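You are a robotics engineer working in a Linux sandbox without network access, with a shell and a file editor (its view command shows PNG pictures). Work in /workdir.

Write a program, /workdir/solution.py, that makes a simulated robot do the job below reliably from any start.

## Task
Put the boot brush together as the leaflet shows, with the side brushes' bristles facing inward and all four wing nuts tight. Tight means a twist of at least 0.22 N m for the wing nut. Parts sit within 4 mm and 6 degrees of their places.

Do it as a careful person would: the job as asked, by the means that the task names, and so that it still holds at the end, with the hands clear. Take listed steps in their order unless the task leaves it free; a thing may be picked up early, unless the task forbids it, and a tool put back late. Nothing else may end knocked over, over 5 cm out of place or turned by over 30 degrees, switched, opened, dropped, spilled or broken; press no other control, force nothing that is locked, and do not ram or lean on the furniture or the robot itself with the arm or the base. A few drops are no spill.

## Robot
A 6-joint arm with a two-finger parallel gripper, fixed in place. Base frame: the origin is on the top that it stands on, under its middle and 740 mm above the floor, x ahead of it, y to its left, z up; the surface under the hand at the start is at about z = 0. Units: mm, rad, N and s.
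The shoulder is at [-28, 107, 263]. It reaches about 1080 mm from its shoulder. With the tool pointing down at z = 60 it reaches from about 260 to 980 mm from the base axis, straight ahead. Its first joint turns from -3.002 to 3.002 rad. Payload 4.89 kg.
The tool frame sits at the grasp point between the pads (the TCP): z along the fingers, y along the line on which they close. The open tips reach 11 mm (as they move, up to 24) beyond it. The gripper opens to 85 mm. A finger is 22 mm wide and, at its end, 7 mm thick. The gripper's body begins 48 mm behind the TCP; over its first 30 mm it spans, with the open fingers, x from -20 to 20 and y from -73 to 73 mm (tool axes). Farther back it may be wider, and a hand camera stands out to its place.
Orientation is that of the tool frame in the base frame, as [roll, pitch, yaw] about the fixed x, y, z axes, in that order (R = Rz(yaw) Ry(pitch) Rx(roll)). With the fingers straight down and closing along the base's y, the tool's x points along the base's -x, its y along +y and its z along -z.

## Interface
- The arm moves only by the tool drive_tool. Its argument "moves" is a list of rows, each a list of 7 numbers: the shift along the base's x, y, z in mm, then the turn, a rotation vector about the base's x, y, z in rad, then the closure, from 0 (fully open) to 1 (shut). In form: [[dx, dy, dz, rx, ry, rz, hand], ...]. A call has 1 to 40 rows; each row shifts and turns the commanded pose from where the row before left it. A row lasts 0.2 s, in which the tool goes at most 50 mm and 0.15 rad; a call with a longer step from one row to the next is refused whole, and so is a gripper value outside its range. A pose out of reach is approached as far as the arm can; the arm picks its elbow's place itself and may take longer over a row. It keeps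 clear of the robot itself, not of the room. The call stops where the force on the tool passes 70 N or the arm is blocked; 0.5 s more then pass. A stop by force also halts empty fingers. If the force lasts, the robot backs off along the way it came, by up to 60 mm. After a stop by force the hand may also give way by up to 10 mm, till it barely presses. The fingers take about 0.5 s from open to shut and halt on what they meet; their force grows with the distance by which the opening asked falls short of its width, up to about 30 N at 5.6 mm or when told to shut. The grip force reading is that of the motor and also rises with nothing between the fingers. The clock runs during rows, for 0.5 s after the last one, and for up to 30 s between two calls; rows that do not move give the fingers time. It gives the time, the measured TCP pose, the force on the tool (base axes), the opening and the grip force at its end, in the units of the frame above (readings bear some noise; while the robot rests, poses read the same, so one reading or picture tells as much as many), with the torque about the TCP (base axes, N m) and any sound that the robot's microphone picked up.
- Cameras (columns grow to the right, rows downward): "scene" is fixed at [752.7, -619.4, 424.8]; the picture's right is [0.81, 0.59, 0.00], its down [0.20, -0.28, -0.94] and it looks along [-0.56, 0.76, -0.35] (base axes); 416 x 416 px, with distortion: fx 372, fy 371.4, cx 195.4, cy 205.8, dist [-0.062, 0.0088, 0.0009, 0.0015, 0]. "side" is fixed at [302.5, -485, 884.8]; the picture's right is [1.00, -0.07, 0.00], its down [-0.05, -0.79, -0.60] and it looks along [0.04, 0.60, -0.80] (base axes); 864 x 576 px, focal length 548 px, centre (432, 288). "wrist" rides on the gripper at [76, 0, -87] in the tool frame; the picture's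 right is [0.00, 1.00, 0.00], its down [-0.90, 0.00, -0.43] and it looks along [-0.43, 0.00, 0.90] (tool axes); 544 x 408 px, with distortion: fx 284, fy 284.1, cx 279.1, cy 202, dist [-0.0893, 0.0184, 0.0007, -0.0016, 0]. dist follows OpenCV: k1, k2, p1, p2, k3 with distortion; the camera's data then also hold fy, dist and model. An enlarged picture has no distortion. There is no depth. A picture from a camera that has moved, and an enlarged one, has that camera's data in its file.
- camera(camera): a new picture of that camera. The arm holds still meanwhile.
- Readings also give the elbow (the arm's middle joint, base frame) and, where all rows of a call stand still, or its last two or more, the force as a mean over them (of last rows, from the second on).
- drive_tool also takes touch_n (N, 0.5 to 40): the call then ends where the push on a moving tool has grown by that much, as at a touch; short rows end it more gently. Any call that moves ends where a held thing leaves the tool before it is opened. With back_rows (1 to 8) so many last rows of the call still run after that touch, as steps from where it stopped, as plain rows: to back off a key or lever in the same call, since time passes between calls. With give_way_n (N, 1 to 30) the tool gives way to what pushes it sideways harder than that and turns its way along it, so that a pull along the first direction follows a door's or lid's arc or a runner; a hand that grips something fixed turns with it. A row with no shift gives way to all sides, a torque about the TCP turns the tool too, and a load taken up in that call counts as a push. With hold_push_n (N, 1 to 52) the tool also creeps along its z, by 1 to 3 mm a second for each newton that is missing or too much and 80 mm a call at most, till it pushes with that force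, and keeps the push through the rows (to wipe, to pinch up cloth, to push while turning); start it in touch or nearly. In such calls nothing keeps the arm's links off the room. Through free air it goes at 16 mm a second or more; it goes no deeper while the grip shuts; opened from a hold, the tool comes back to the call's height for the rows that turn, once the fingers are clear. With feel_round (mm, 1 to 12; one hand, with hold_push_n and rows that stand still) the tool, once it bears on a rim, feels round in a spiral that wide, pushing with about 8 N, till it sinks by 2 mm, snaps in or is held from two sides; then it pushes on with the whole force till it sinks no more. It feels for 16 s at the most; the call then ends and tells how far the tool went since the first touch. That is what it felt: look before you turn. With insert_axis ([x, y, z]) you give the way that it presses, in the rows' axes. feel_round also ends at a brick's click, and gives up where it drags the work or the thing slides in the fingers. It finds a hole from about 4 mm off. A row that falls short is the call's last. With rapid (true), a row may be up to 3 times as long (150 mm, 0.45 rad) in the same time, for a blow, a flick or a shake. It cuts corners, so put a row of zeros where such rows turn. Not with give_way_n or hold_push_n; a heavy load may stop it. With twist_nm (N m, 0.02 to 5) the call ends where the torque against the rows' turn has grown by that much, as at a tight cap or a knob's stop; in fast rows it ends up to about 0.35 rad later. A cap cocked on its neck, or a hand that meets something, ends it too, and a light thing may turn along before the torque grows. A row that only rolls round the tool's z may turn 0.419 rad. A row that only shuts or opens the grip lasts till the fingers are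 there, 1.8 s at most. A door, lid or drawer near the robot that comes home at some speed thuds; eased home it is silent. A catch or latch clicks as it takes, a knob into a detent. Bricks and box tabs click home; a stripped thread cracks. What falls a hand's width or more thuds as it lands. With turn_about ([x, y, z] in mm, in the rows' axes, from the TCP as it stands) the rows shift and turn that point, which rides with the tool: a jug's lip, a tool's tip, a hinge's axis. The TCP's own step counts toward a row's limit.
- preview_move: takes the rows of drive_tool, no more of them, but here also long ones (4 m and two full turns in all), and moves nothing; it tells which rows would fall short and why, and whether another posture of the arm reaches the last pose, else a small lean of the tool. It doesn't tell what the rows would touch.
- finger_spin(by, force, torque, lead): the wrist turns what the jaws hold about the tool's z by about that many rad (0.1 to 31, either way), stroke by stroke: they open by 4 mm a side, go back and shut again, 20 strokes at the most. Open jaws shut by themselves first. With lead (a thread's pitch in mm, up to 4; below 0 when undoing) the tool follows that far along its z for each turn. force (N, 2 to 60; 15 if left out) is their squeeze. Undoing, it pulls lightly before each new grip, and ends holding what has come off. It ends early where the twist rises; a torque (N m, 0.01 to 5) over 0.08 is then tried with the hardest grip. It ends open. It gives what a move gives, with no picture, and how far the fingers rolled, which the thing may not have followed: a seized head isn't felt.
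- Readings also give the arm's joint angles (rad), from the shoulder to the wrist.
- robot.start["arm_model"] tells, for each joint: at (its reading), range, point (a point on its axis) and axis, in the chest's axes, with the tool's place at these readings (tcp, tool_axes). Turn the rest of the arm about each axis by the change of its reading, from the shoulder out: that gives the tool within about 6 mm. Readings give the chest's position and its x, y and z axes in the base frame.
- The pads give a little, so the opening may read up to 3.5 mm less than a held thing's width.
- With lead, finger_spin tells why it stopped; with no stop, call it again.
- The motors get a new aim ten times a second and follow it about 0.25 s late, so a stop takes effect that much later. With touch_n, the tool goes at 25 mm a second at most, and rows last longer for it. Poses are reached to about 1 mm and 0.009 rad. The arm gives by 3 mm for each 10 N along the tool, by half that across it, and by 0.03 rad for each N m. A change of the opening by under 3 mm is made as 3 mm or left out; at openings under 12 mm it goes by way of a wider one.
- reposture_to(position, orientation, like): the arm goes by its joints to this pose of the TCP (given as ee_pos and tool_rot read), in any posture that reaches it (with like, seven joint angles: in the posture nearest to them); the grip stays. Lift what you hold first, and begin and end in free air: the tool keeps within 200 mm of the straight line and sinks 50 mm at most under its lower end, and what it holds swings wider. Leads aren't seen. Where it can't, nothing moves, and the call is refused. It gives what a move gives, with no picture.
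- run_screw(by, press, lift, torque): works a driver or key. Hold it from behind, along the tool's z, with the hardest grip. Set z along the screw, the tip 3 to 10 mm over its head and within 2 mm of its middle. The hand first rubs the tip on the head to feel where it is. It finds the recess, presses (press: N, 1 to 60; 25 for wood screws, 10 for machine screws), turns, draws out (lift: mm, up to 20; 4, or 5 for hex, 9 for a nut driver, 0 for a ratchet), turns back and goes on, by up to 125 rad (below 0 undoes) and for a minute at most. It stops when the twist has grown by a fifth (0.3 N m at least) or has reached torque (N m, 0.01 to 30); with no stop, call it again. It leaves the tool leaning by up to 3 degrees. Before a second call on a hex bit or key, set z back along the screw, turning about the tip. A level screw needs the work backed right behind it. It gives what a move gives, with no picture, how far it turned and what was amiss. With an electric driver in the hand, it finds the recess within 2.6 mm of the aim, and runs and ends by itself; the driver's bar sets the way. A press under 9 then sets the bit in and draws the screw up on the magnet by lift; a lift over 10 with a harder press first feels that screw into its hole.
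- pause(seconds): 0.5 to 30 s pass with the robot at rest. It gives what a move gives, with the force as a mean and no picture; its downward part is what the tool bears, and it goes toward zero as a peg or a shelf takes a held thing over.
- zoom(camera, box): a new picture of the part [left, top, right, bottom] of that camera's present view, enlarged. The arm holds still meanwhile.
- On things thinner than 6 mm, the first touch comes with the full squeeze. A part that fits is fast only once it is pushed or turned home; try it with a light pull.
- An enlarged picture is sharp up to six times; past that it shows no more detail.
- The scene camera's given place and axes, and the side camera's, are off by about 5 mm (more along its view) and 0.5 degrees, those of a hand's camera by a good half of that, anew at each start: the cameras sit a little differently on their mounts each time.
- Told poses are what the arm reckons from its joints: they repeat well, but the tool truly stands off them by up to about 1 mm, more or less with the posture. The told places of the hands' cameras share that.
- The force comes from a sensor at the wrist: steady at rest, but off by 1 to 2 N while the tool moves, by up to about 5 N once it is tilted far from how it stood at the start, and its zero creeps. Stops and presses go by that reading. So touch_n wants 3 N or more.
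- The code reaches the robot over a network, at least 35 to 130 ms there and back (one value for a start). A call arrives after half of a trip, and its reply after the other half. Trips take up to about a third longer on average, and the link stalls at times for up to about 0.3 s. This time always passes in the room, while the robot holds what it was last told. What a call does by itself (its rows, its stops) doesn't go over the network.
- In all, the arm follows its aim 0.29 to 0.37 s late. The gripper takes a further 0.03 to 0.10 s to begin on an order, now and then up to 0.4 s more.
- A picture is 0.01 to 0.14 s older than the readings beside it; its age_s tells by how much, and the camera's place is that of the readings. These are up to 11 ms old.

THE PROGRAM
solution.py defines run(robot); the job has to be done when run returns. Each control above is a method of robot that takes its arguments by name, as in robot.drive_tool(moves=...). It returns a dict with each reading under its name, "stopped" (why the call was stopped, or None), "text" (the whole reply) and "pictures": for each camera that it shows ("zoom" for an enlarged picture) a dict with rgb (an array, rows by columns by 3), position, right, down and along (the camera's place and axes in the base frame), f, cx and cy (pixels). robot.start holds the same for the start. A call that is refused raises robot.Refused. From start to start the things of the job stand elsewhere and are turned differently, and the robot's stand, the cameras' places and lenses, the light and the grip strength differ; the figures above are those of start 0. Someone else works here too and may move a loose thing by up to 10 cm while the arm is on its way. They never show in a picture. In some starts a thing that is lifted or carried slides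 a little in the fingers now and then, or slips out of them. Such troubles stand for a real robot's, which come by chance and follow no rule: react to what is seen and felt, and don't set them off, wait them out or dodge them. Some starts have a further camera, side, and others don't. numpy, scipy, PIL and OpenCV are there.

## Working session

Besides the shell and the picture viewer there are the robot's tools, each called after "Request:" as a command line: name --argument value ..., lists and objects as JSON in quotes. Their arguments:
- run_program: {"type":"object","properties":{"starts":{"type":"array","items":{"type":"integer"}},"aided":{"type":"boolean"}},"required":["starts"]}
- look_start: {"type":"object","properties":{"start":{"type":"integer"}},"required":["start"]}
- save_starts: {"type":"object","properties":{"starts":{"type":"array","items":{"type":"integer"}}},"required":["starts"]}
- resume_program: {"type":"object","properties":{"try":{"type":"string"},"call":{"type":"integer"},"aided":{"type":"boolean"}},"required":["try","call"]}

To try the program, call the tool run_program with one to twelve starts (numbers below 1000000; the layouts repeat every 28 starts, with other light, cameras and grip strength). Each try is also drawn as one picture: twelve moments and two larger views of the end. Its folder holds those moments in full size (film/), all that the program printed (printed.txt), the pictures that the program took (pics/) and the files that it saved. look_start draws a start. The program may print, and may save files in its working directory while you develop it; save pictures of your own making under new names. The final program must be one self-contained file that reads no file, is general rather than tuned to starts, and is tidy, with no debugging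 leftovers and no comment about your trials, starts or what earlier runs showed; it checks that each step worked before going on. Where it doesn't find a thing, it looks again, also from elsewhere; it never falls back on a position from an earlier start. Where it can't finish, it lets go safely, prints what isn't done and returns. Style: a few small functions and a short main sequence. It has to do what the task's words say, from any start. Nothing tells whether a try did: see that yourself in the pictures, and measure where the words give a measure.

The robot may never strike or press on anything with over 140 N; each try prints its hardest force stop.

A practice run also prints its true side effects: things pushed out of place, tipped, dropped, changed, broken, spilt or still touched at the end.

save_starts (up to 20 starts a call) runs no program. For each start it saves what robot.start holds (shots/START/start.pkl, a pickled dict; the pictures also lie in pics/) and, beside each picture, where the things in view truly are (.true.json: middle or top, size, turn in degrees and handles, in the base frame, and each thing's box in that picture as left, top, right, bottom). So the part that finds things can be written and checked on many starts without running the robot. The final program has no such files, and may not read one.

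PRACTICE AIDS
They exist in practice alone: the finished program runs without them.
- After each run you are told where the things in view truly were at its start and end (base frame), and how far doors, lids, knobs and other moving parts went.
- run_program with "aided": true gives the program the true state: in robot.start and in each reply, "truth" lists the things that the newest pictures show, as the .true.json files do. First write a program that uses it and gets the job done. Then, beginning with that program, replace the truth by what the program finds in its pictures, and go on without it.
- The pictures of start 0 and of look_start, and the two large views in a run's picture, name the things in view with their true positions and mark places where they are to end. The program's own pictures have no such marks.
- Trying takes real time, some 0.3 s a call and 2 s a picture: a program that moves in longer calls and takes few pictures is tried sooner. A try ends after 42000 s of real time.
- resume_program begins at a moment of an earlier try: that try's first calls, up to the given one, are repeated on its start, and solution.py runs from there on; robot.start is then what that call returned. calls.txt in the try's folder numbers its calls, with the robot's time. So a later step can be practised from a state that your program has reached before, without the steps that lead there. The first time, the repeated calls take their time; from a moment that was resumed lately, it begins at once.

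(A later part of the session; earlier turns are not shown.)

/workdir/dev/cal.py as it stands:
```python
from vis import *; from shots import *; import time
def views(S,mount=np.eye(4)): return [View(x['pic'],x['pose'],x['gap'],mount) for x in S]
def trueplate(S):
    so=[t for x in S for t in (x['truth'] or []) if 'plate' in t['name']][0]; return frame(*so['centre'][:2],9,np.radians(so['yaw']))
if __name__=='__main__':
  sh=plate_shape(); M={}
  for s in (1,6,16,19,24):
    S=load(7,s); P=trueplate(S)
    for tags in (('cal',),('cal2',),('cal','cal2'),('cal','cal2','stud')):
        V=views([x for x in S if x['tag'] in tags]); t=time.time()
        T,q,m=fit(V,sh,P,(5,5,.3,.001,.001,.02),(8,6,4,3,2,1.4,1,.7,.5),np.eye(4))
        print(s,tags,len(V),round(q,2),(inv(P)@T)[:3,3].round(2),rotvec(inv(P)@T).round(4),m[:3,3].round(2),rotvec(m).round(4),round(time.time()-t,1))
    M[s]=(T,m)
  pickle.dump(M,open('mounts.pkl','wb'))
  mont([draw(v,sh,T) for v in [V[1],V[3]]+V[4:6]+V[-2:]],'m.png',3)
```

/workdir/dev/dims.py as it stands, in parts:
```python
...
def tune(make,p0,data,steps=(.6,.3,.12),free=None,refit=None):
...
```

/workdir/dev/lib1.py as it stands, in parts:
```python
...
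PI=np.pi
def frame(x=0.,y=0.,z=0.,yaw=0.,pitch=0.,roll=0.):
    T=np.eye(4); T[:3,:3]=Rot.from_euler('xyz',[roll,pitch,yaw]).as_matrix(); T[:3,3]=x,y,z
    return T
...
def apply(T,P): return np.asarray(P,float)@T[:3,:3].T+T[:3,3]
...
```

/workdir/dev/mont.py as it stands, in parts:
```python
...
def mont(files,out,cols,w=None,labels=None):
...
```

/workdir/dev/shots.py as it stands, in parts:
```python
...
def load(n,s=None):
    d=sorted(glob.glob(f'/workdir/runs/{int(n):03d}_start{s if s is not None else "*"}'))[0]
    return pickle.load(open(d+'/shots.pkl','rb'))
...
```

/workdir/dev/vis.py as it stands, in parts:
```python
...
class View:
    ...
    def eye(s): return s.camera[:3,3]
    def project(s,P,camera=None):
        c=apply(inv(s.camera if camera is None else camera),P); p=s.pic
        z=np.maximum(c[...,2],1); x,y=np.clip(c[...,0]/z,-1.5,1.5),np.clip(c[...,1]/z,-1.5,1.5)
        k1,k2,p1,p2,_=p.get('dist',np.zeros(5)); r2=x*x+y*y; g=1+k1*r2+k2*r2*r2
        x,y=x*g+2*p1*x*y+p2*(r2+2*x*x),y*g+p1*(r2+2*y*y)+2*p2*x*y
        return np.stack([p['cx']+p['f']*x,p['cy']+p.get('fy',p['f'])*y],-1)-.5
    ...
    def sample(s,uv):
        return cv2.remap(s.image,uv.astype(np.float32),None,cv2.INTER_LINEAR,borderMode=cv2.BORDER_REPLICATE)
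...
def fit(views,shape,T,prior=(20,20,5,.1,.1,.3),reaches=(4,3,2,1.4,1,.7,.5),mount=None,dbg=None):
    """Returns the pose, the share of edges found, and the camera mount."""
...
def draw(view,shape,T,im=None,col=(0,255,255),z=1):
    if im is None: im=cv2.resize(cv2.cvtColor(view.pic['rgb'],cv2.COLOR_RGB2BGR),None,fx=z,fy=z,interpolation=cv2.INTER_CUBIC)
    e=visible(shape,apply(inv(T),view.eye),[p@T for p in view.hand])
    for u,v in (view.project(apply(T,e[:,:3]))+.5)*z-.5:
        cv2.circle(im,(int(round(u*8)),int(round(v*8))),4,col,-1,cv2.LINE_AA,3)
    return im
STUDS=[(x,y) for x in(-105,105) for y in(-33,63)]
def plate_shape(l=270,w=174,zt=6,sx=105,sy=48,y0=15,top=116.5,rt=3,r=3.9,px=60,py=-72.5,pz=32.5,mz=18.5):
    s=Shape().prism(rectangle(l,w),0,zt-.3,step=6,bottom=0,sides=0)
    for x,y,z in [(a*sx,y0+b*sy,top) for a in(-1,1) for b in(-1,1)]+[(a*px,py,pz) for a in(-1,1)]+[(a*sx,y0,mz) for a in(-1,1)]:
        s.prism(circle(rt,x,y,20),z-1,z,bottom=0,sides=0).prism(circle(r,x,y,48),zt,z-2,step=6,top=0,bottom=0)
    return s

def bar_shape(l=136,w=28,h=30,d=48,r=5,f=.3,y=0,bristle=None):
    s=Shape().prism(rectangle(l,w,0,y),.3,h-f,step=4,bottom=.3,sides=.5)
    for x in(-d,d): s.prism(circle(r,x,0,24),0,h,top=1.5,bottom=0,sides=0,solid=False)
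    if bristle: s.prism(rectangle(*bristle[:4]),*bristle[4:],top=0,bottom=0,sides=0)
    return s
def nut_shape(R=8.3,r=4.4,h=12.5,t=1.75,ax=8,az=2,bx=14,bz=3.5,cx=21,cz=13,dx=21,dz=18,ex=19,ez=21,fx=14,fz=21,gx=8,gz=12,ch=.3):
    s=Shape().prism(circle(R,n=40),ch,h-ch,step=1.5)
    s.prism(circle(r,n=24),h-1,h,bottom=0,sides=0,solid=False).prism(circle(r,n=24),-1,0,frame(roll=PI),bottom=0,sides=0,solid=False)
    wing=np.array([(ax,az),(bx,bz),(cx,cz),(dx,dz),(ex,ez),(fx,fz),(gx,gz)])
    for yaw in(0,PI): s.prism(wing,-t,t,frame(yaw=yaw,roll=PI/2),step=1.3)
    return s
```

View /workdir/dev/m.png

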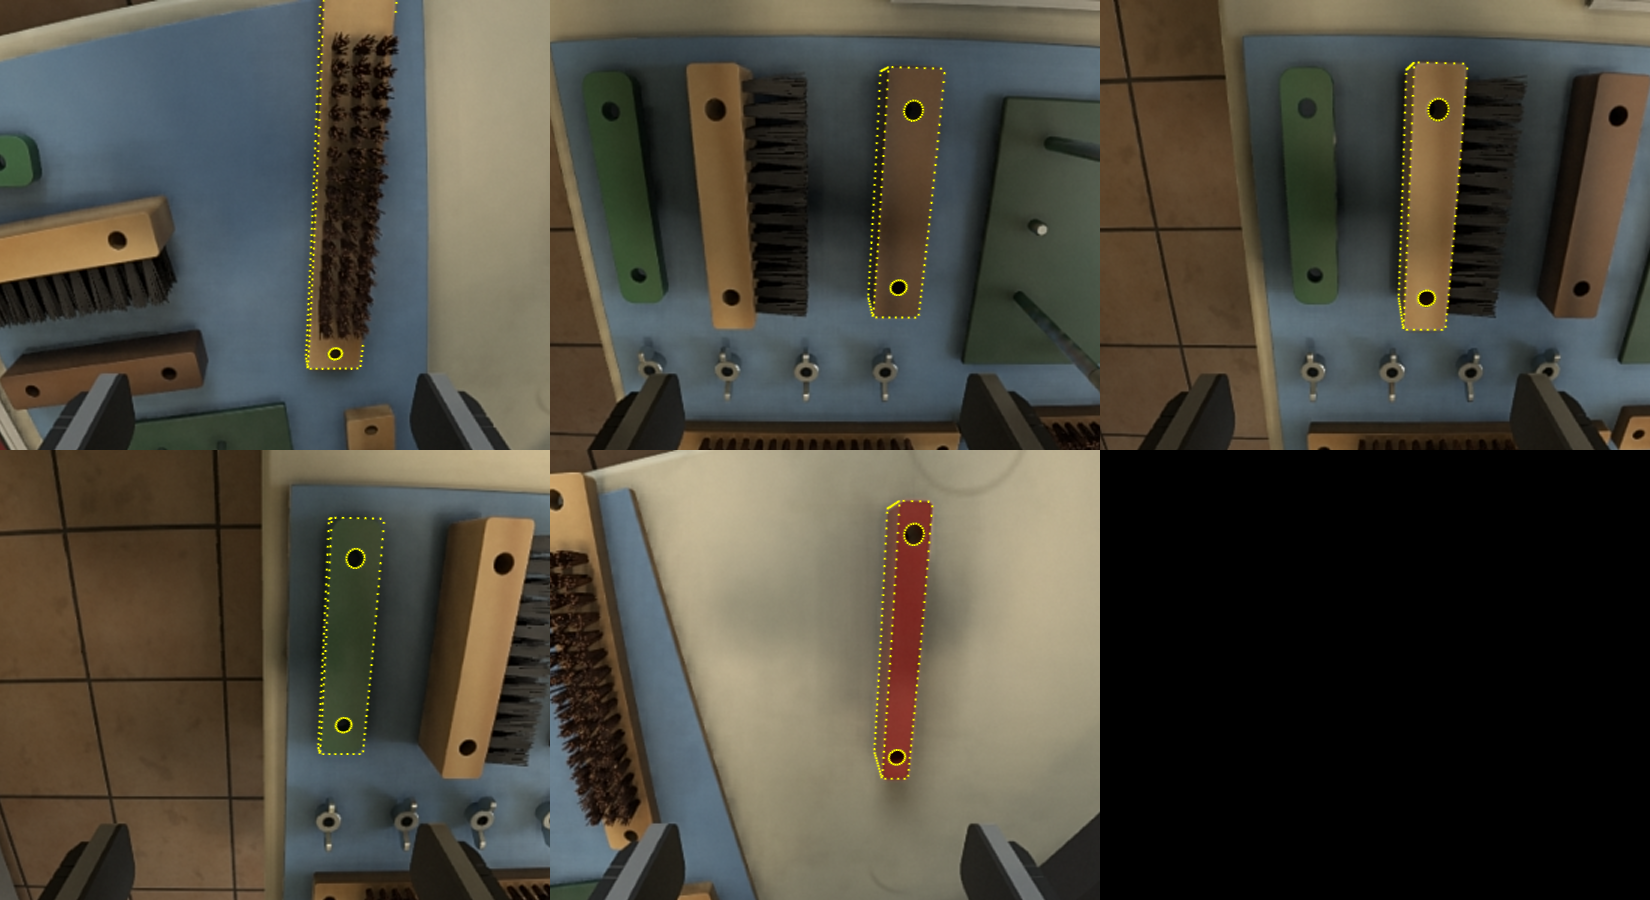

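```bash
cd /workdir/dev; sed -i 's/zt=6,sx=105,sy=48,y0=15,top=116.5,rt=3,r=3.9,px=60,py=-72.5,pz=32.5,mz=18.5/zt=6.6,sx=105,sy=48,y0=15,top=117,rt=3,r=3.9,px=60,py=-72.5,pz=33,mz=19/' vis.py
cat > dims3.py <<'E'
from dims import *
MM={}; nuts=[]; soles=[]
def nut_guess(t):
    yaw=np.radians(t['yaw'])
    if t['tilt']<45: return [frame(*t['centre'][:2],t['foot_top_z'][0],yaw)]
    return [frame(*t['centre'],yaw+k)@frame(roll=PI/2)@frame(z=-10.5) for k in(0,PI)]
for s in (1,6,16,19,24):
    S=load(7,s); V=views([x for x in S if x['tag'] in (('cal2','stud') if s!=24 else ('cal2',))])
    P,q,m=fit(V,plate_shape(),trueplate(S),(5,5,.3,.001,.001,.02),(8,6,4,3,2,1.4,1,.7,.5),np.eye(4)); MM[s]=m
    soles.append((views([x for x in S if x['tag']=='cal2'],m),P@frame(0,-148.5)))
    I=[i for i,x in enumerate(S) if x['tag']=='nut']
    sh=[]
    for i in I:
        a,b=views(S[i-1:i+1]); H,W=b.image.shape[:2]
        u,v=np.meshgrid(np.arange(W)+.5,np.arange(H)+.5); d=np.stack([(u-b.pic['cx'])/b.pic['f'],(v-b.pic['cy'])/b.pic['f'],np.ones_like(u)],-1)*100
        w=a.sample(a.project(apply(b.camera,d))).mean(2); z=cv2.GaussianBlur(b.image.mean(2),(0,0),4)
        wm=np.eye(2,3,dtype=np.float32); cv2.findTransformECC(z,w,wm,cv2.MOTION_TRANSLATION); sh.append(wm[:,2]/5)
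    print('shift px',np.mean(sh,0).round(2),np.std(sh,0).round(2))
    for i,j in zip(I[::2],I[1::2]):
        c=(S[i]['pose']@frame(20))[:2,3]
        t=min([t for t in S[i-1]['truth'] if t['name']=='wing nut'],key=lambda t:np.linalg.norm(t['centre'][:2]-c))
        V=views([S[i],S[j]],m)
        T,q=max([fit(V,nut_shape(),G,(3,3,3,.2,.2,.2))[:2] for G in nut_guess(t)],key=lambda r:r[1])
        nuts.append((V,T))
pickle.dump(MM,open('mounts.pkl','wb'))
make=lambda **k:bar_shape(**k,bristle=(172,36,0,0,16,38))
refit=lambda sh,d:[(V,fit(V,sh,T,(5,5,.02,.001,.001,.05))[0]) for V,T in d]
p=dict(l=234,w=36,h=16,d=105,r=5,f=.3)
tune(make,p,refit(make(**p),soles),(1,.5,.2),refit=refit)
p=dict(R=8.3,r=4.4,h=12.5,t=1.75,ax=8,az=2,bx=14,bz=3.5,cx=21,cz=13,dx=21,dz=18,ex=19,ez=21,fx=14,fz=21,gx=8,gz=12,ch=.3)
refit=lambda sh,d:[(V,fit(V,sh,T,(3,3,3,.2,.2,.2),(2,1.4,1,.7,.5))[0]) for V,T in d]
p,d=tune(nut_shape,p,nuts[1:-3:1],(1,.7,.5,.3,.15),refit=refit)
pickle.dump((p,d),open('nutfit.pkl','wb'))
for V,T in d: print(T[:3,3].round(1),T[2,:3].round(2))
mont([draw(V[0],nut_shape(**p),T)[40:370,100:450] for V,T in d[:12]],'m.png',4)
E
time python3 dims3.py
```

```text
shift px [ 0.04 -0.01] [0.12 0.22]
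shift px [-0.07 -0.04] [0.15 0.22]
shift px [-0.01 -0.07] [0.14 0.16]
shift px [0.03 0.03] [0.1  0.17]
shift px [ 0.04 -0.02] [0.14 0.13]
{'l': 233, 'w': 36, 'h': 16, 'd': 105, 'r': 5, 'f': 0.3} 0.567
{'l': 233, 'w': 36, 'h': 15.5, 'd': 105, 'r': 4.5, 'f': -0.2} 0.59
{'l': 233, 'w': 36, 'h': 15.1, 'd': 104.6, 'r': 4.5, 'f': -0.2} 0.63
{'R': 8.3, 'r': 4.4, 'h': 12.5, 't': 1.75, 'ax': 9, 'az': 3, 'bx': 13, 'bz': 4.5, 'cx': 21, 'cz': 13, 'dx': 20, 'dz': 20, 'ex': 17, 'ez': 21, 'fx': 14, 'fz': 21, 'gx': 8, 'gz': 12, 'ch': 0.3} 0.561
{'R': 8.3, 'r': 4.4, 'h': 12.5, 't': 1.75, 'ax': 8.3, 'az': 3, 'bx': 13.7, 'bz': 4.5, 'cx': 20.3, 'cz': 13, 'dx': 20, 'dz': 20, 'ex': 17, 'ez': 21, 'fx': 14, 'fz': 21, 'gx': 8, 'gz': 12, 'ch': 0.3} 0.599
{'R': 8.3, 'r': 4.4, 'h': 12.5, 't': 1.75, 'ax': 8.3, 'az': 3, 'bx': 13.7, 'bz': 4.5, 'cx': 20.3, 'cz': 13, 'dx': 20, 'dz': 19.5, 'ex': 17.5, 'ez': 20.5, 'fx': 14, 'fz': 20.5, 'gx': 8, 'gz': 13.0, 'ch': 0.3} 0.626
{'R': 8.3, 'r': 4.4, 'h': 12.5, 't': 1.75, 'ax': 8.3, 'az': 3, 'bx': 13.7, 'bz': 4.5, 'cx': 20.3, 'cz': 13, 'dx': 20, 'dz': 19.5, 'ex': 17.5, 'ez': 20.5, 'fx': 14, 'fz': 20.2, 'gx': 8.3, 'gz': 13.3, 'ch': 0.3} 0.633
{'R': 8.3, 'r': 4.4, 'h': 12.5, 't': 1.75, 'ax': 8.3, 'az': 3, 'bx': 13.7, 'bz': 4.5, 'cx': 20.3, 'cz': 13, 'dx': 20, 'dz': 19.5, 'ex': 17.65, 'ez': 20.5, 'fx': 13.7, 'fz': 20.2, 'gx': 8.3, 'gz': 12.85, 'ch': 0.3} 0.638
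[ 92.5 340.7   9.6] [0.01 0.   1.  ]
[ 46.4 366.6  17.4] [0.   1.   0.01]
[-56.4 307.8   8.2] [0.2  0.98 0.  ]
[305.  120.    8.1] [ 0.02 -0.    1.  ]
[291.8 176.7  16.8] [-0.02  1.    0.  ]
[318.  235.4  18.5] [ 0.03  1.   -0.  ]
[281.5 300.8  17.4] [0. 1. 0.]
[130.9 300.6   9.4] [ 0.03 -0.    1.  ]
[ 92.1 339.6   9.3] [ 0.03 -0.    1.  ]
[ 74.  357.6  17.2] [0.03 1.   0.  ]
[-39.8 285.7   7.8] [0.01 1.   0.01]
[131.2 300.7   8.1] [0.01 0.   1.  ]
[ 92.4 339.8   8.6] [0.02 0.   1.  ]
[ 53.4 378.7   8.7] [0.01 0.   1.  ]
[ 14.4 418.    9.3] [0.   0.01 1.  ]
[195.3 260.7  17.4] [0.02 1.   0.01]
real	0m32.198s
user	0m31.593s
sys	0m0.593s
```

View /workdir/dev/m.png

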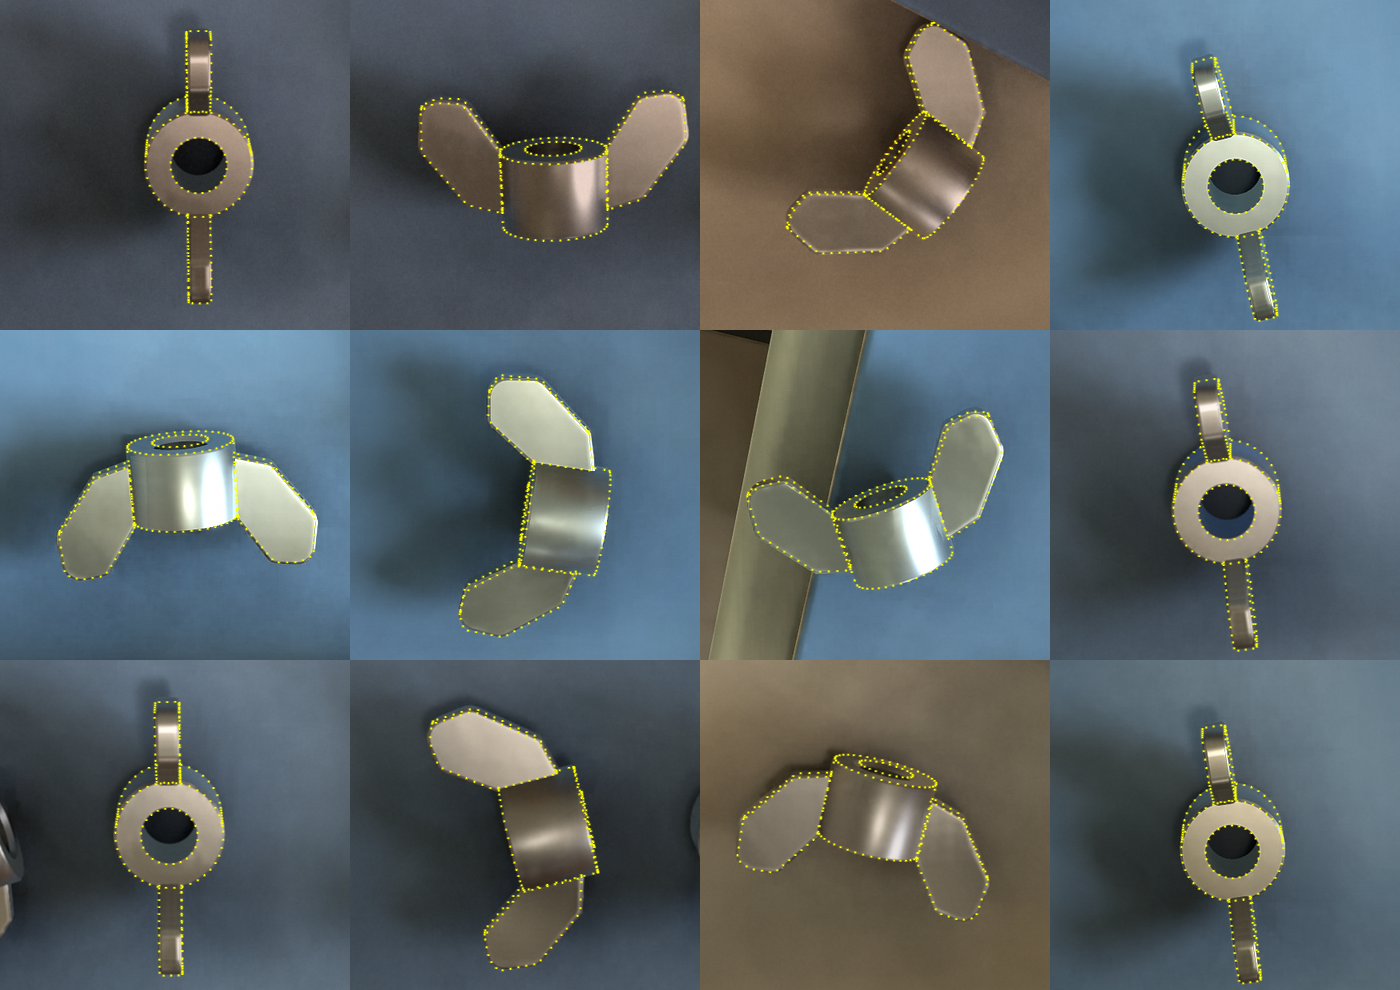

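```bash
cd /workdir; ls; ls dev runs; cat dev/lib1.py
```

```text
dev
pics
runs
shots
solution.py
start0
dev:
bound.pkl
cal.py
dims.py
dims2.py
dims3.py
e1.py
e2.py
e3.py
e4.py
lay.py
lib0.py
lib1.py
m.png
m1.png
m2.png
mont.py
mounts.pkl
nutfit.pkl
reach.py
rect.py
shots.py
st.py
tru.py
vis.py

runs:
003_start0
004_start0
005_start5
006_start0
007_start1
007_start16
007_start19
007_start24
007_start6
import numpy as np, cv2, pickle, json
from scipy.spatial.transform import Rotation as Rot
PI=np.pi
def frame(x=0.,y=0.,z=0.,yaw=0.,pitch=0.,roll=0.):
    T=np.eye(4); T[:3,:3]=Rot.from_euler('xyz',[roll,pitch,yaw]).as_matrix(); T[:3,3]=x,y,z
    return T
inv=np.linalg.inv
DOWN=frame(pitch=PI)
def apply(T,P): return np.asarray(P,float)@T[:3,:3].T+T[:3,3]
def rotvec(R): return Rot.from_matrix(R[:3,:3]).as_rotvec()
def joints(T,s):
    z=T[:3,2]; W=T[:3,3]-242*z-[60,0,263]
    q1=np.arctan2(W[1],W[0])-np.arcsin(min(1,134/np.hypot(W[0],W[1])))
    rad=np.array([np.cos(q1),np.sin(q1),0]); L=np.array([-rad[1],rad[0],0])
    a=s*np.cross(L,z); a/=np.linalg.norm(a)
    W2=W+100*a; r,h=W2@rad,W2[2]; d=np.clip(np.hypot(r,h),40,816.9)
    q4=np.arccos((d*d-425**2-392**2)/(2*425*392))
    q2=np.arctan2(r,h)-np.arccos((425**2+d*d-392**2)/(2*425*d))
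    q5=(q2+q4-np.arctan2(a[2],-a@rad)+1.4)%(2*PI)-1.4
    return np.array([q1,q2,0,q4,q5,s*np.arccos(z@L),np.arctan2(np.cross(a,T[:3,0])@z,a@T[:3,0])])
def blend(A,B,t):
    T=np.eye(4); T[:3,:3]=Rot.from_rotvec(t*rotvec(B@inv(A))).as_matrix()@A[:3,:3]; T[:3,3]=A[:3,3]+t*(B-A)[:3,3]
    return T
def line(A,B,step=40,turn=.13):
    n=int(max(np.linalg.norm((B-A)[:3,3])/step,np.linalg.norm(rotvec(B@inv(A)))/turn))+1
    return [blend(A,B,k/n) for k in range(1,n+1)]
def arc(A,B,s):
    qa,qb=joints(A,s),joints(B,s); spin=qb[0]-qa[0]-qb[6]+qa[6]
    pol=lambda T:np.array([np.arctan2(T[1,3],T[0,3]-60),np.hypot(T[1,3],T[0,3]-60),T[2,3]])
    a,b=pol(A),pol(B); rest=frame(yaw=-spin)@B
    n=int(max(np.linalg.norm((b-a)*[max(a[1],b[1]),1,1])/40,(abs(spin)+np.linalg.norm(rotvec(rest@inv(A))))/.13))+1
    out=[]
    for k in range(1,n+1):
        T=frame(yaw=spin*k/n)@blend(A,rest,k/n); az,rho,z=a+(b-a)*k/n
        T[:3,3]=60+rho*np.cos(az),rho*np.sin(az),z; out.append(T)
    return out
class Arm:
    def __init__(s,robot):
        s.robot=robot; s.closure=0.0; s.take(robot.start); s.aim=s.pose; s.shots=[]
    def take(s,r):
        s.last=r; roll,pitch,yaw=r['tool_rot']
        s.pose=frame(*r['ee_pos'],yaw,pitch,roll); s.side=1 if r['joint angles'][5]>0 else -1
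        return r
    def rows(s,path):
        return [[*map(float,(B-A)[:3,3]),*map(float,rotvec(B@inv(A))),s.closure] for A,B in zip([s.aim]+path,path)]
    def follow(s,path,**kw):
        for i in range(0,len(path),40):
            r=s.take(s.robot.drive_tool(moves=s.rows(path[i:i+40]),**kw))
            if r['stopped'] or 'out of reach' in r['text']:
                s.aim=s.pose; return False
            s.aim=path[i:i+40][-1]
        return True
    def to(s,T,step=40,**kw): return s.follow(line(s.aim,T,step),**kw)
    def swing(s,T): return s.follow(arc(s.aim,T,s.side))
    def grip(s,gap):
        s.closure=float(np.clip(1-gap/85,0,1)); s.follow([s.aim]); return s.last['finger_gap']
    def flip(s,T):
        s.take(s.robot.reposture_to(position=T[:3,3].tolist(),orientation=Rot.from_matrix(T[:3,:3]).as_euler('xyz').tolist(),like=joints(T,-s.side).tolist())); s.aim=T
    def shot(s,tag,box=None,cam='wrist'):
        r=s.robot.camera(camera=cam) if box is None else s.robot.zoom(camera=cam,box=[int(b) for b in box])
        pic=list(r['pictures'].values())[0]
        s.shots.append(dict(tag=tag,pic=pic,pose=s.pose.copy(),truth=r.get('truth'),q=s.last['joint angles'],gap=s.last['finger_gap']))
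        return pic
    def save(s):
        pickle.dump(s.shots,open('shots.pkl','wb'))
def project(pic,P):
    P=np.atleast_2d(P)-pic['position']
    x=P@pic['right']/(P@pic['along']); y=P@pic['down']/(P@pic['along'])
    if 'dist' in pic:
        k1,k2,p1,p2,k3=pic['dist']; r2=x*x+y*y; g=1+k1*r2+k2*r2*r2
        x,y=x*g+2*p1*x*y+p2*(r2+2*x*x),y*g+p1*(r2+2*y*y)+2*p2*x*y
    return np.c_[pic['cx']+pic['f']*x,pic['cy']+pic.get('fy',pic['f'])*y]
def box_at(pic,P,zoom):
    u,v=project(pic,P)[0]; H,W=pic['rgb'].shape[:2]
    w,h=W/zoom/2,H/zoom/2
    u=np.clip(u,w,W-w); v=np.clip(v,h,H-h)
    return [u-w,v-h,u+w,v+h]
```

```bash
cd /workdir; cat dev/vis.py; cat dev/cal.py dev/shots.py dev/mont.py dev/rect.py dev/tru.py
```

```text
from lib1 import frame,inv,apply,rotvec,PI,DOWN,Rot,np,cv2
def twist(v):
    T=np.eye(4); T[:3,:3]=Rot.from_rotvec(v[3:]).as_matrix(); T[:3,3]=v[:3]; return T
def unit(v): return v/np.linalg.norm(v,axis=-1,keepdims=True)
def circle(r,x=0.,y=0.,n=32):
    a=np.arange(n)*2*PI/n
    return np.c_[x+r*np.cos(a),y+r*np.sin(a)]
def rectangle(l,w,x=0.,y=0.): return np.array([[1,1],[-1,1],[-1,-1],[1,-1]])*[l/2,w/2]+[x,y]
class Shape:
    """Sampled edges (point, tangent, the two face normals, outline-only flag, weight) and convex solids."""
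    def __init__(s): s.edges=np.zeros((0,14)); s.solids=[]
    def edge(s,a,b,n1,n2,T,step,weight,outline=0):
        a,b=apply(T,a),apply(T,b); n=max(1,round(np.linalg.norm(b-a)/step)); R=T[:3,:3]
        rows=[[*(a+(b-a)*(k+.5)/n),*unit(b-a),*R@n1,*R@n2,outline,weight] for k in range(n)]
        s.edges=np.vstack([s.edges,rows])
    def prism(s,poly,z0,z1,T=np.eye(4),step=3,top=1,bottom=1,sides=1,solid=True):
        nxt=np.roll(poly,-1,0); normals=np.c_[unit(nxt-poly)[:,::-1]*[1,-1],np.zeros(len(poly))]
        for a,b,n,before in zip(poly,nxt,normals,np.roll(normals,1,0)):
            for z,up,weight in((z1,1,top),(z0,-1,bottom)):
                if weight: s.edge([*a,z],[*b,z],np.array([0,0,up]),n if solid else np.array([0,0,up]),T,step,weight)
            if sides: s.edge([*a,z0],[*a,z1],n,before,T,step,sides,1)
        if solid:
            planes=np.vstack([np.c_[normals,-(normals[:,:2]*poly).sum(1)],[0,0,1,-z1],[0,0,-1,z0]])
            s.solids.append(planes@inv(T))
        return s
    def hole(s,r,x,z0,z1,weight=1): return s.prism(circle(r,x),z0,z1,top=weight,bottom=weight,sides=0,solid=False)
def hidden(points,eye,solids):
    out=np.zeros(len(points),bool)
    for planes in solids:
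        at=points@planes[:,:3].T+planes[:,3]+.3; rate=(eye-points)@planes[:,:3].T+1e-9
        enter=np.where(rate<0,-at/rate,0).max(1); leave=np.where(rate>0,-at/rate,1).min(1)
        out|=np.maximum(enter,0)<np.minimum(leave,1)
    return out
def visible(shape,eye,others=()):
    e=shape.edges; f1,f2=[((eye-e[:,:3])*e[:,k:k+3]).sum(1)>0 for k in(6,9)]
    e=e[np.where(e[:,12]>0,f1!=f2,f1|f2)]
    return e[~hidden(e[:,:3],eye,[*shape.solids,*others])]
def tip(gap): return -33.3+np.sqrt(57.5**2-(gap/2-5.5)**2)
def box_planes(T,half): return np.c_[np.vstack([np.eye(3),-np.eye(3)]),-np.tile(half,2)]@inv(T)
def hand_boxes(gap):
    g,t=gap/2,tip(gap); out=[]
    for s in(1,-1):
        out+=[((0,s*(g+3.5),t-19),(11,3.5,19)),((0,s*(g+10),t-27),(8,4,12)),((0,s*(g+16),t-50),(18,15,16)),((0,s*(g/2+36),-62),(20,g/2+16,24))]
    out+=[((0,0,-88),(38,45,40))]
    return [(frame(*c),np.array(h,float)) for c,h in out]
class View:
    def __init__(s,pic,tool,gap,mount=np.eye(4)):
        s.pic=pic; s.tool=tool; s.told=np.eye(4)
        s.told[:3]=np.c_[pic['right'],pic['down'],pic['along'],pic['position']]
        s.camera=s.told@mount
        s.image=cv2.GaussianBlur(pic['rgb'].astype(np.float32),(0,0),.7)
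        s.hand=[box_planes(tool@T,h+1.5) for T,h in hand_boxes(gap)]
    @property
    def eye(s): return s.camera[:3,3]
    def project(s,P,camera=None):
        c=apply(inv(s.camera if camera is None else camera),P); p=s.pic
        z=np.maximum(c[...,2],1); x,y=np.clip(c[...,0]/z,-1.5,1.5),np.clip(c[...,1]/z,-1.5,1.5)
        k1,k2,p1,p2,_=p.get('dist',np.zeros(5)); r2=x*x+y*y; g=1+k1*r2+k2*r2*r2
        x,y=x*g+2*p1*x*y+p2*(r2+2*x*x),y*g+p1*(r2+2*y*y)+2*p2*x*y
        return np.stack([p['cx']+p['f']*x,p['cy']+p.get('fy',p['f'])*y],-1)-.5
    def inside(s,uv,m=3): return ((uv>m)&(uv<np.array(s.image.shape[1::-1])-1-m)).all(-1)
    def sample(s,uv):
        return cv2.remap(s.image,uv.astype(np.float32),None,cv2.INTER_LINEAR,borderMode=cv2.BORDER_REPLICATE)
def match_edges(view,shape,T,reach):
    back=inv(T); e=visible(shape,apply(back,view.eye),[p@T for p in view.hand])
    P=apply(T,e[:,:3]); uv=view.project(P); t=view.project(P+.5*e[:,3:6]@T[:3,:3].T)-uv
    scale=view.pic['f']/np.linalg.norm(P-view.eye,axis=1)
    keep=view.inside(uv)&(np.linalg.norm(t,axis=1)>.15*scale)
    if not keep.any(): return None
    e,uv,t,scale=e[keep],uv[keep],unit(t[keep]),scale[keep]; n=t[:,::-1]*[1,-1]
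    span=max(1.5,reach*np.median(scale)); offs=np.arange(-np.ceil(span)-1,np.ceil(span)+1.1,.5)
    lanes=[view.sample(uv[:,None]+offs[:,None]*n[:,None]+k*t[:,None]*np.clip(.25*scale,.7,2)[:,None,None]) for k in(-1,0,1)]
    prof=sum(lanes)/3; level=prof.mean((1,2))[:,None]+25
    across=np.linalg.norm(prof[:,3:]-prof[:,:-3],axis=2)/level
    along=np.linalg.norm(lanes[2]-lanes[0],axis=2)[:,2:-1]/level
    offs=offs[:-3]+.75
    a,b,c=across[:,:-2],across[:,1:-1],across[:,2:]
    clear=np.maximum(b-.7*along[:,1:-1],0); strength=clear**2/(clear**2+.06**2)
    score=np.where((b>=a)&(b>c),strength*b**.3*np.exp(-(offs[1:-1]/span)**2),0)
    i=np.arange(len(e)); k=score.argmax(1); a,b,c=a[i,k],b[i,k],c[i,k]
    d=offs[k+1]+.25*np.clip((a-c)/np.minimum(a-2*b+c,-1e-9),-1,1)
    return dict(points=e[:,:3],normal=n,target=uv+d[:,None]*n,weight=e[:,13],strength=np.where(score[i,k]>0,strength[i,k],0),scale=scale,off=d)
def fit(views,shape,T,prior=(20,20,5,.1,.1,.3),reaches=(4,3,2,1.4,1,.7,.5),mount=None,dbg=None):
    """Returns the pose, the share of edges found, and the camera mount."""
    n=6 if mount is None else 12; sigma=np.array([*prior,3,3,3,.006,.006,.006][:n]); x=np.zeros(n)
    def state(x): return T@twist(x[:6]),[v.camera if mount is None else v.told@mount@twist(x[6:]) for v in views]
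    for reach in reaches:
        pose,cams=state(x)
        for v,c in zip(views,cams): v.camera=c
        found=[match_edges(v,shape,pose,reach) for v in views]
        if not any(found): return T,0.,mount
        def residual(x):
            pose,cams=state(x)
            return np.concatenate([((v.project(apply(pose,m['points']),c)-m['target'])*m['normal']).sum(1)/m['scale'] for v,c,m in zip(views,cams,found) if m])
        weight,strength,scale=[np.concatenate([m[k] for m in found if m]) for k in('weight','strength','scale')]
        noise=np.hypot(.12,.4/scale); r=residual(x); J=np.stack([(residual(x+d)-r)/1e-4 for d in np.eye(n)*1e-4],1)
        dx=np.zeros(n)
        for _ in range(6):
            w=weight*strength/(1+((r+J@dx)/np.maximum(reach/2,2*noise))**2)**2/(4*noise)**2
            dx=np.linalg.solve(J.T*w@J+np.diag(sigma**-2.),-J.T@(w*r)-x/sigma**2)
        x=x+dx
    pose,cams=state(x)
    for v,c in zip(views,cams): v.camera=c
    r=r+J@dx; quality=np.average(strength*np.exp(-(r/(3*noise))**2),weights=weight)
    if dbg is not None: dbg.update(r=r,w=w,found=found,cov=np.linalg.inv(J.T*w@J+np.diag(sigma**-2.)),noise=noise)
    return pose,quality,None if mount is None else mount@twist(x[6:])
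def draw(view,shape,T,im=None,col=(0,255,255),z=1):
    if im is None: im=cv2.resize(cv2.cvtColor(view.pic['rgb'],cv2.COLOR_RGB2BGR),None,fx=z,fy=z,interpolation=cv2.INTER_CUBIC)
    e=visible(shape,apply(inv(T),view.eye),[p@T for p in view.hand])
    for u,v in (view.project(apply(T,e[:,:3]))+.5)*z-.5:
        cv2.circle(im,(int(round(u*8)),int(round(v*8))),4,col,-1,cv2.LINE_AA,3)
    return im
STUDS=[(x,y) for x in(-105,105) for y in(-33,63)]
def plate_shape(l=270,w=174,zt=6.6,sx=105,sy=48,y0=15,top=117,rt=3,r=3.9,px=60,py=-72.5,pz=33,mz=19):
    s=Shape().prism(rectangle(l,w),0,zt-.3,step=6,bottom=0,sides=0)
    for x,y,z in [(a*sx,y0+b*sy,top) for a in(-1,1) for b in(-1,1)]+[(a*px,py,pz) for a in(-1,1)]+[(a*sx,y0,mz) for a in(-1,1)]:
        s.prism(circle(rt,x,y,20),z-1,z,bottom=0,sides=0).prism(circle(r,x,y,48),zt,z-2,step=6,top=0,bottom=0)
    return s

def bar_shape(l=136,w=28,h=30,d=48,r=5,f=.3,y=0,bristle=None):
    s=Shape().prism(rectangle(l,w,0,y),.3,h-f,step=4,bottom=.3,sides=.5)
    for x in(-d,d): s.prism(circle(r,x,0,24),0,h,top=1.5,bottom=0,sides=0,solid=False)
    if bristle: s.prism(rectangle(*bristle[:4]),*bristle[4:],top=0,bottom=0,sides=0)
    return s
def nut_shape(R=8.3,r=4.4,h=12.5,t=1.75,ax=8,az=2,bx=14,bz=3.5,cx=21,cz=13,dx=21,dz=18,ex=19,ez=21,fx=14,fz=21,gx=8,gz=12,ch=.3):
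    s=Shape().prism(circle(R,n=40),ch,h-ch,step=1.5)
    s.prism(circle(r,n=24),h-1,h,bottom=0,sides=0,solid=False).prism(circle(r,n=24),-1,0,frame(roll=PI),bottom=0,sides=0,solid=False)
    wing=np.array([(ax,az),(bx,bz),(cx,cz),(dx,dz),(ex,ez),(fx,fz),(gx,gz)])
    for yaw in(0,PI): s.prism(wing,-t,t,frame(yaw=yaw,roll=PI/2),step=1.3)
    return s
from vis import *; from shots import *; import time
def views(S,mount=np.eye(4)): return [View(x['pic'],x['pose'],x['gap'],mount) for x in S]
def trueplate(S):
    so=[t for x in S for t in (x['truth'] or []) if 'plate' in t['name']][0]; return frame(*so['centre'][:2],9,np.radians(so['yaw']))
if __name__=='__main__':
  sh=plate_shape(); M={}
  for s in (1,6,16,19,24):
    S=load(7,s); P=trueplate(S)
    for tags in (('cal',),('cal2',),('cal','cal2'),('cal','cal2','stud')):
        V=views([x for x in S if x['tag'] in tags]); t=time.time()
        T,q,m=fit(V,sh,P,(5,5,.3,.001,.001,.02),(8,6,4,3,2,1.4,1,.7,.5),np.eye(4))
        print(s,tags,len(V),round(q,2),(inv(P)@T)[:3,3].round(2),rotvec(inv(P)@T).round(4),m[:3,3].round(2),rotvec(m).round(4),round(time.time()-t,1))
    M[s]=(T,m)
  pickle.dump(M,open('mounts.pkl','wb'))
  mont([draw(v,sh,T) for v in [V[1],V[3]]+V[4:6]+V[-2:]],'m.png',3)
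import pickle,glob,sys,cv2,numpy as np
from mont import mont
def load(n,s=None):
    d=sorted(glob.glob(f'/workdir/runs/{int(n):03d}_start{s if s is not None else "*"}'))[0]
    return pickle.load(open(d+'/shots.pkl','rb'))
def bgr(s): return cv2.cvtColor(s['pic']['rgb'],cv2.COLOR_RGB2BGR)
import cv2,numpy as np,sys
def mont(files,out,cols,w=None,labels=None):
    ims=[]
    for i,f in enumerate(files):
        im=cv2.imread(f) if isinstance(f,str) else f.copy()
        if w: im=cv2.resize(im,(w,int(im.shape[0]*w/im.shape[1])),interpolation=cv2.INTER_AREA if w<im.shape[1] else cv2.INTER_CUBIC)
        if labels: cv2.putText(im,str(labels[i]),(4,16),0,0.55,(0,255,255),1,cv2.LINE_AA)
        ims.append(im)
    H=max(i.shape[0] for i in ims);W=max(i.shape[1] for i in ims)
    rows=(len(ims)+cols-1)//cols
    M=np.zeros((H*rows,W*cols,3),np.uint8)
    for k,im in enumerate(ims):
        M[k//cols*H:k//cols*H+im.shape[0],k%cols*W:k%cols*W+im.shape[1]]=im
    cv2.imwrite(out,M)
from lib0 import *
from shots import *
c=np.array([329,230,0.]); yaw=np.radians(-45)
ex=np.array([np.cos(yaw),np.sin(yaw),0]); ey=np.array([-np.sin(yaw),np.cos(yaw),0]); ez=np.array([0,0,1.])
W=lambda x,y,z:c+x*ex+y*ey+z*ez
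def rect(pic,o,ax,ay,xr,yr,s,grid=10):
    xs=np.arange(xr[0],xr[1],1/s); ys=np.arange(yr[1],yr[0],-1/s)
    X,Y=np.meshgrid(xs,ys)
    uv=project(pic,o+X.reshape(-1,1)*ax+Y.reshape(-1,1)*ay).astype(np.float32)
    im=cv2.remap(cv2.cvtColor(pic['rgb'],cv2.COLOR_RGB2BGR),uv[:,0].reshape(X.shape)-.5,uv[:,1].reshape(X.shape)-.5,cv2.INTER_CUBIC)
    if grid:
        o2=im.copy()
        for x in np.arange(np.ceil(xr[0]/grid)*grid,xr[1],grid):
            u=int((x-xr[0])*s); cv2.line(o2,(u,0),(u,9999),(0,255,255),1); cv2.putText(im,'%d'%x,(u+1,im.shape[0]-3),0,.33,(0,255,255))
        for y in np.arange(np.ceil(yr[0]/grid)*grid,yr[1],grid):
            v=int((yr[1]-y)*s); cv2.line(o2,(0,v),(9999,v),(0,255,255),1); cv2.putText(im,'%d'%y,(1,v-2),0,.33,(0,255,255))
        im=cv2.addWeighted(im,.8,o2,.2,0)
    return im
def ray(pic,u,v):
    x=(u-pic['cx'])/pic['f']; y=(v-pic['cy'])/pic.get('fy',pic['f'])
    if 'dist' in pic:
        x,y=cv2.undistortPoints(np.array([[[x,y]]],float),np.eye(3),np.array(pic['dist']))[0,0]
    d=pic['along']+x*pic['right']+y*pic['down']; return pic['position'],d/np.linalg.norm(d)
def tri(rays):
    A=np.zeros((3,3));b=np.zeros(3)
    for o,d in rays:
        M=np.eye(3)-np.outer(d,d);A+=M;b+=M@o
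    p=np.linalg.solve(A,b)
    return p,[round(np.linalg.norm(np.cross(p-o,d)),2) for o,d in rays]
def loc(p): return np.array([(p-c)@ex,(p-c)@ey,p[2]]).round(1)
if __name__=='__main__':
    S=load(4)
    a=rect(S[14]['pic'],W(0,0,15),ex,ey,(-150,150),(-110,110),2.6)
    b=rect(S[30]['pic'],W(0,0,39),ex,ey,(-360,-150),(-60,120),3.2)
    d=rect(S[24]['pic'],W(0,0,25),ex,ey,(-260,-80),(-200,-60),4)
    e=rect(S[28]['pic'],W(-300,-91,0),ey,ez,(-30,30),(0,45),12,5)
    mont([a,b,d,e],'m.png',2)
    P=lambda i,u,v:ray(S[i]['pic'],u,v)
    for n,r in dict(stud=[P(9,215,13),P(14,991-544,148),P(19,1407-1088,312)],pin=[P(9,297,34),P(14,927-544,170),P(19,1354-1088,244)],
       pin2=[P(9,192,92),P(14,894-544,75),P(19,1439-1088,216)],pin3=[P(9,207,218),P(14,748-544,75),P(19,1454-1088,90)],stud2=[P(9,238,315),P(14,652-544,149),P(19,1434-1088,10)]).items():
        p,e=tri(r); print(n,loc(p),e)
import json,glob,pickle,numpy as np
def things(s):
    out={}
    for f in glob.glob(f'/workdir/shots/{s}/pics/*.true.json'):
        for t in json.load(open(f))['things']:
            out[(t['name'],tuple(t['centre']))]=t
    return list(out.values())
if __name__=='__main__':
  for s in range(28):
    T=things(s)
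    d=pickle.load(open(f'/workdir/shots/{s}/start.pkl','rb'))
    ps=[t for t in T if 'plate' in t['name']]
    if not ps: print('start',s,[t['name'] for t in T]); continue
    p=ps[0]
    a=np.radians(p['yaw']); R=np.array([[np.cos(a),np.sin(a)],[-np.sin(a),np.cos(a)]])
    print('start',s,p['name'],p['centre'],p['size'],p['yaw'],'ee',d['ee_pos'],list(d['pictures']),len(T))
    for t in sorted(T,key=lambda t:t['name']):
        if t is p: continue
        q=R@(np.array(t['centre'][:2])-p['centre'][:2])
        if s in (2,3,4,5): print('   ',t['name'],q.round(),t['centre'][2],t['size'],(t['yaw']-p['yaw']+180)%360-180,t['tilt'],t['foot_top_z'])
```

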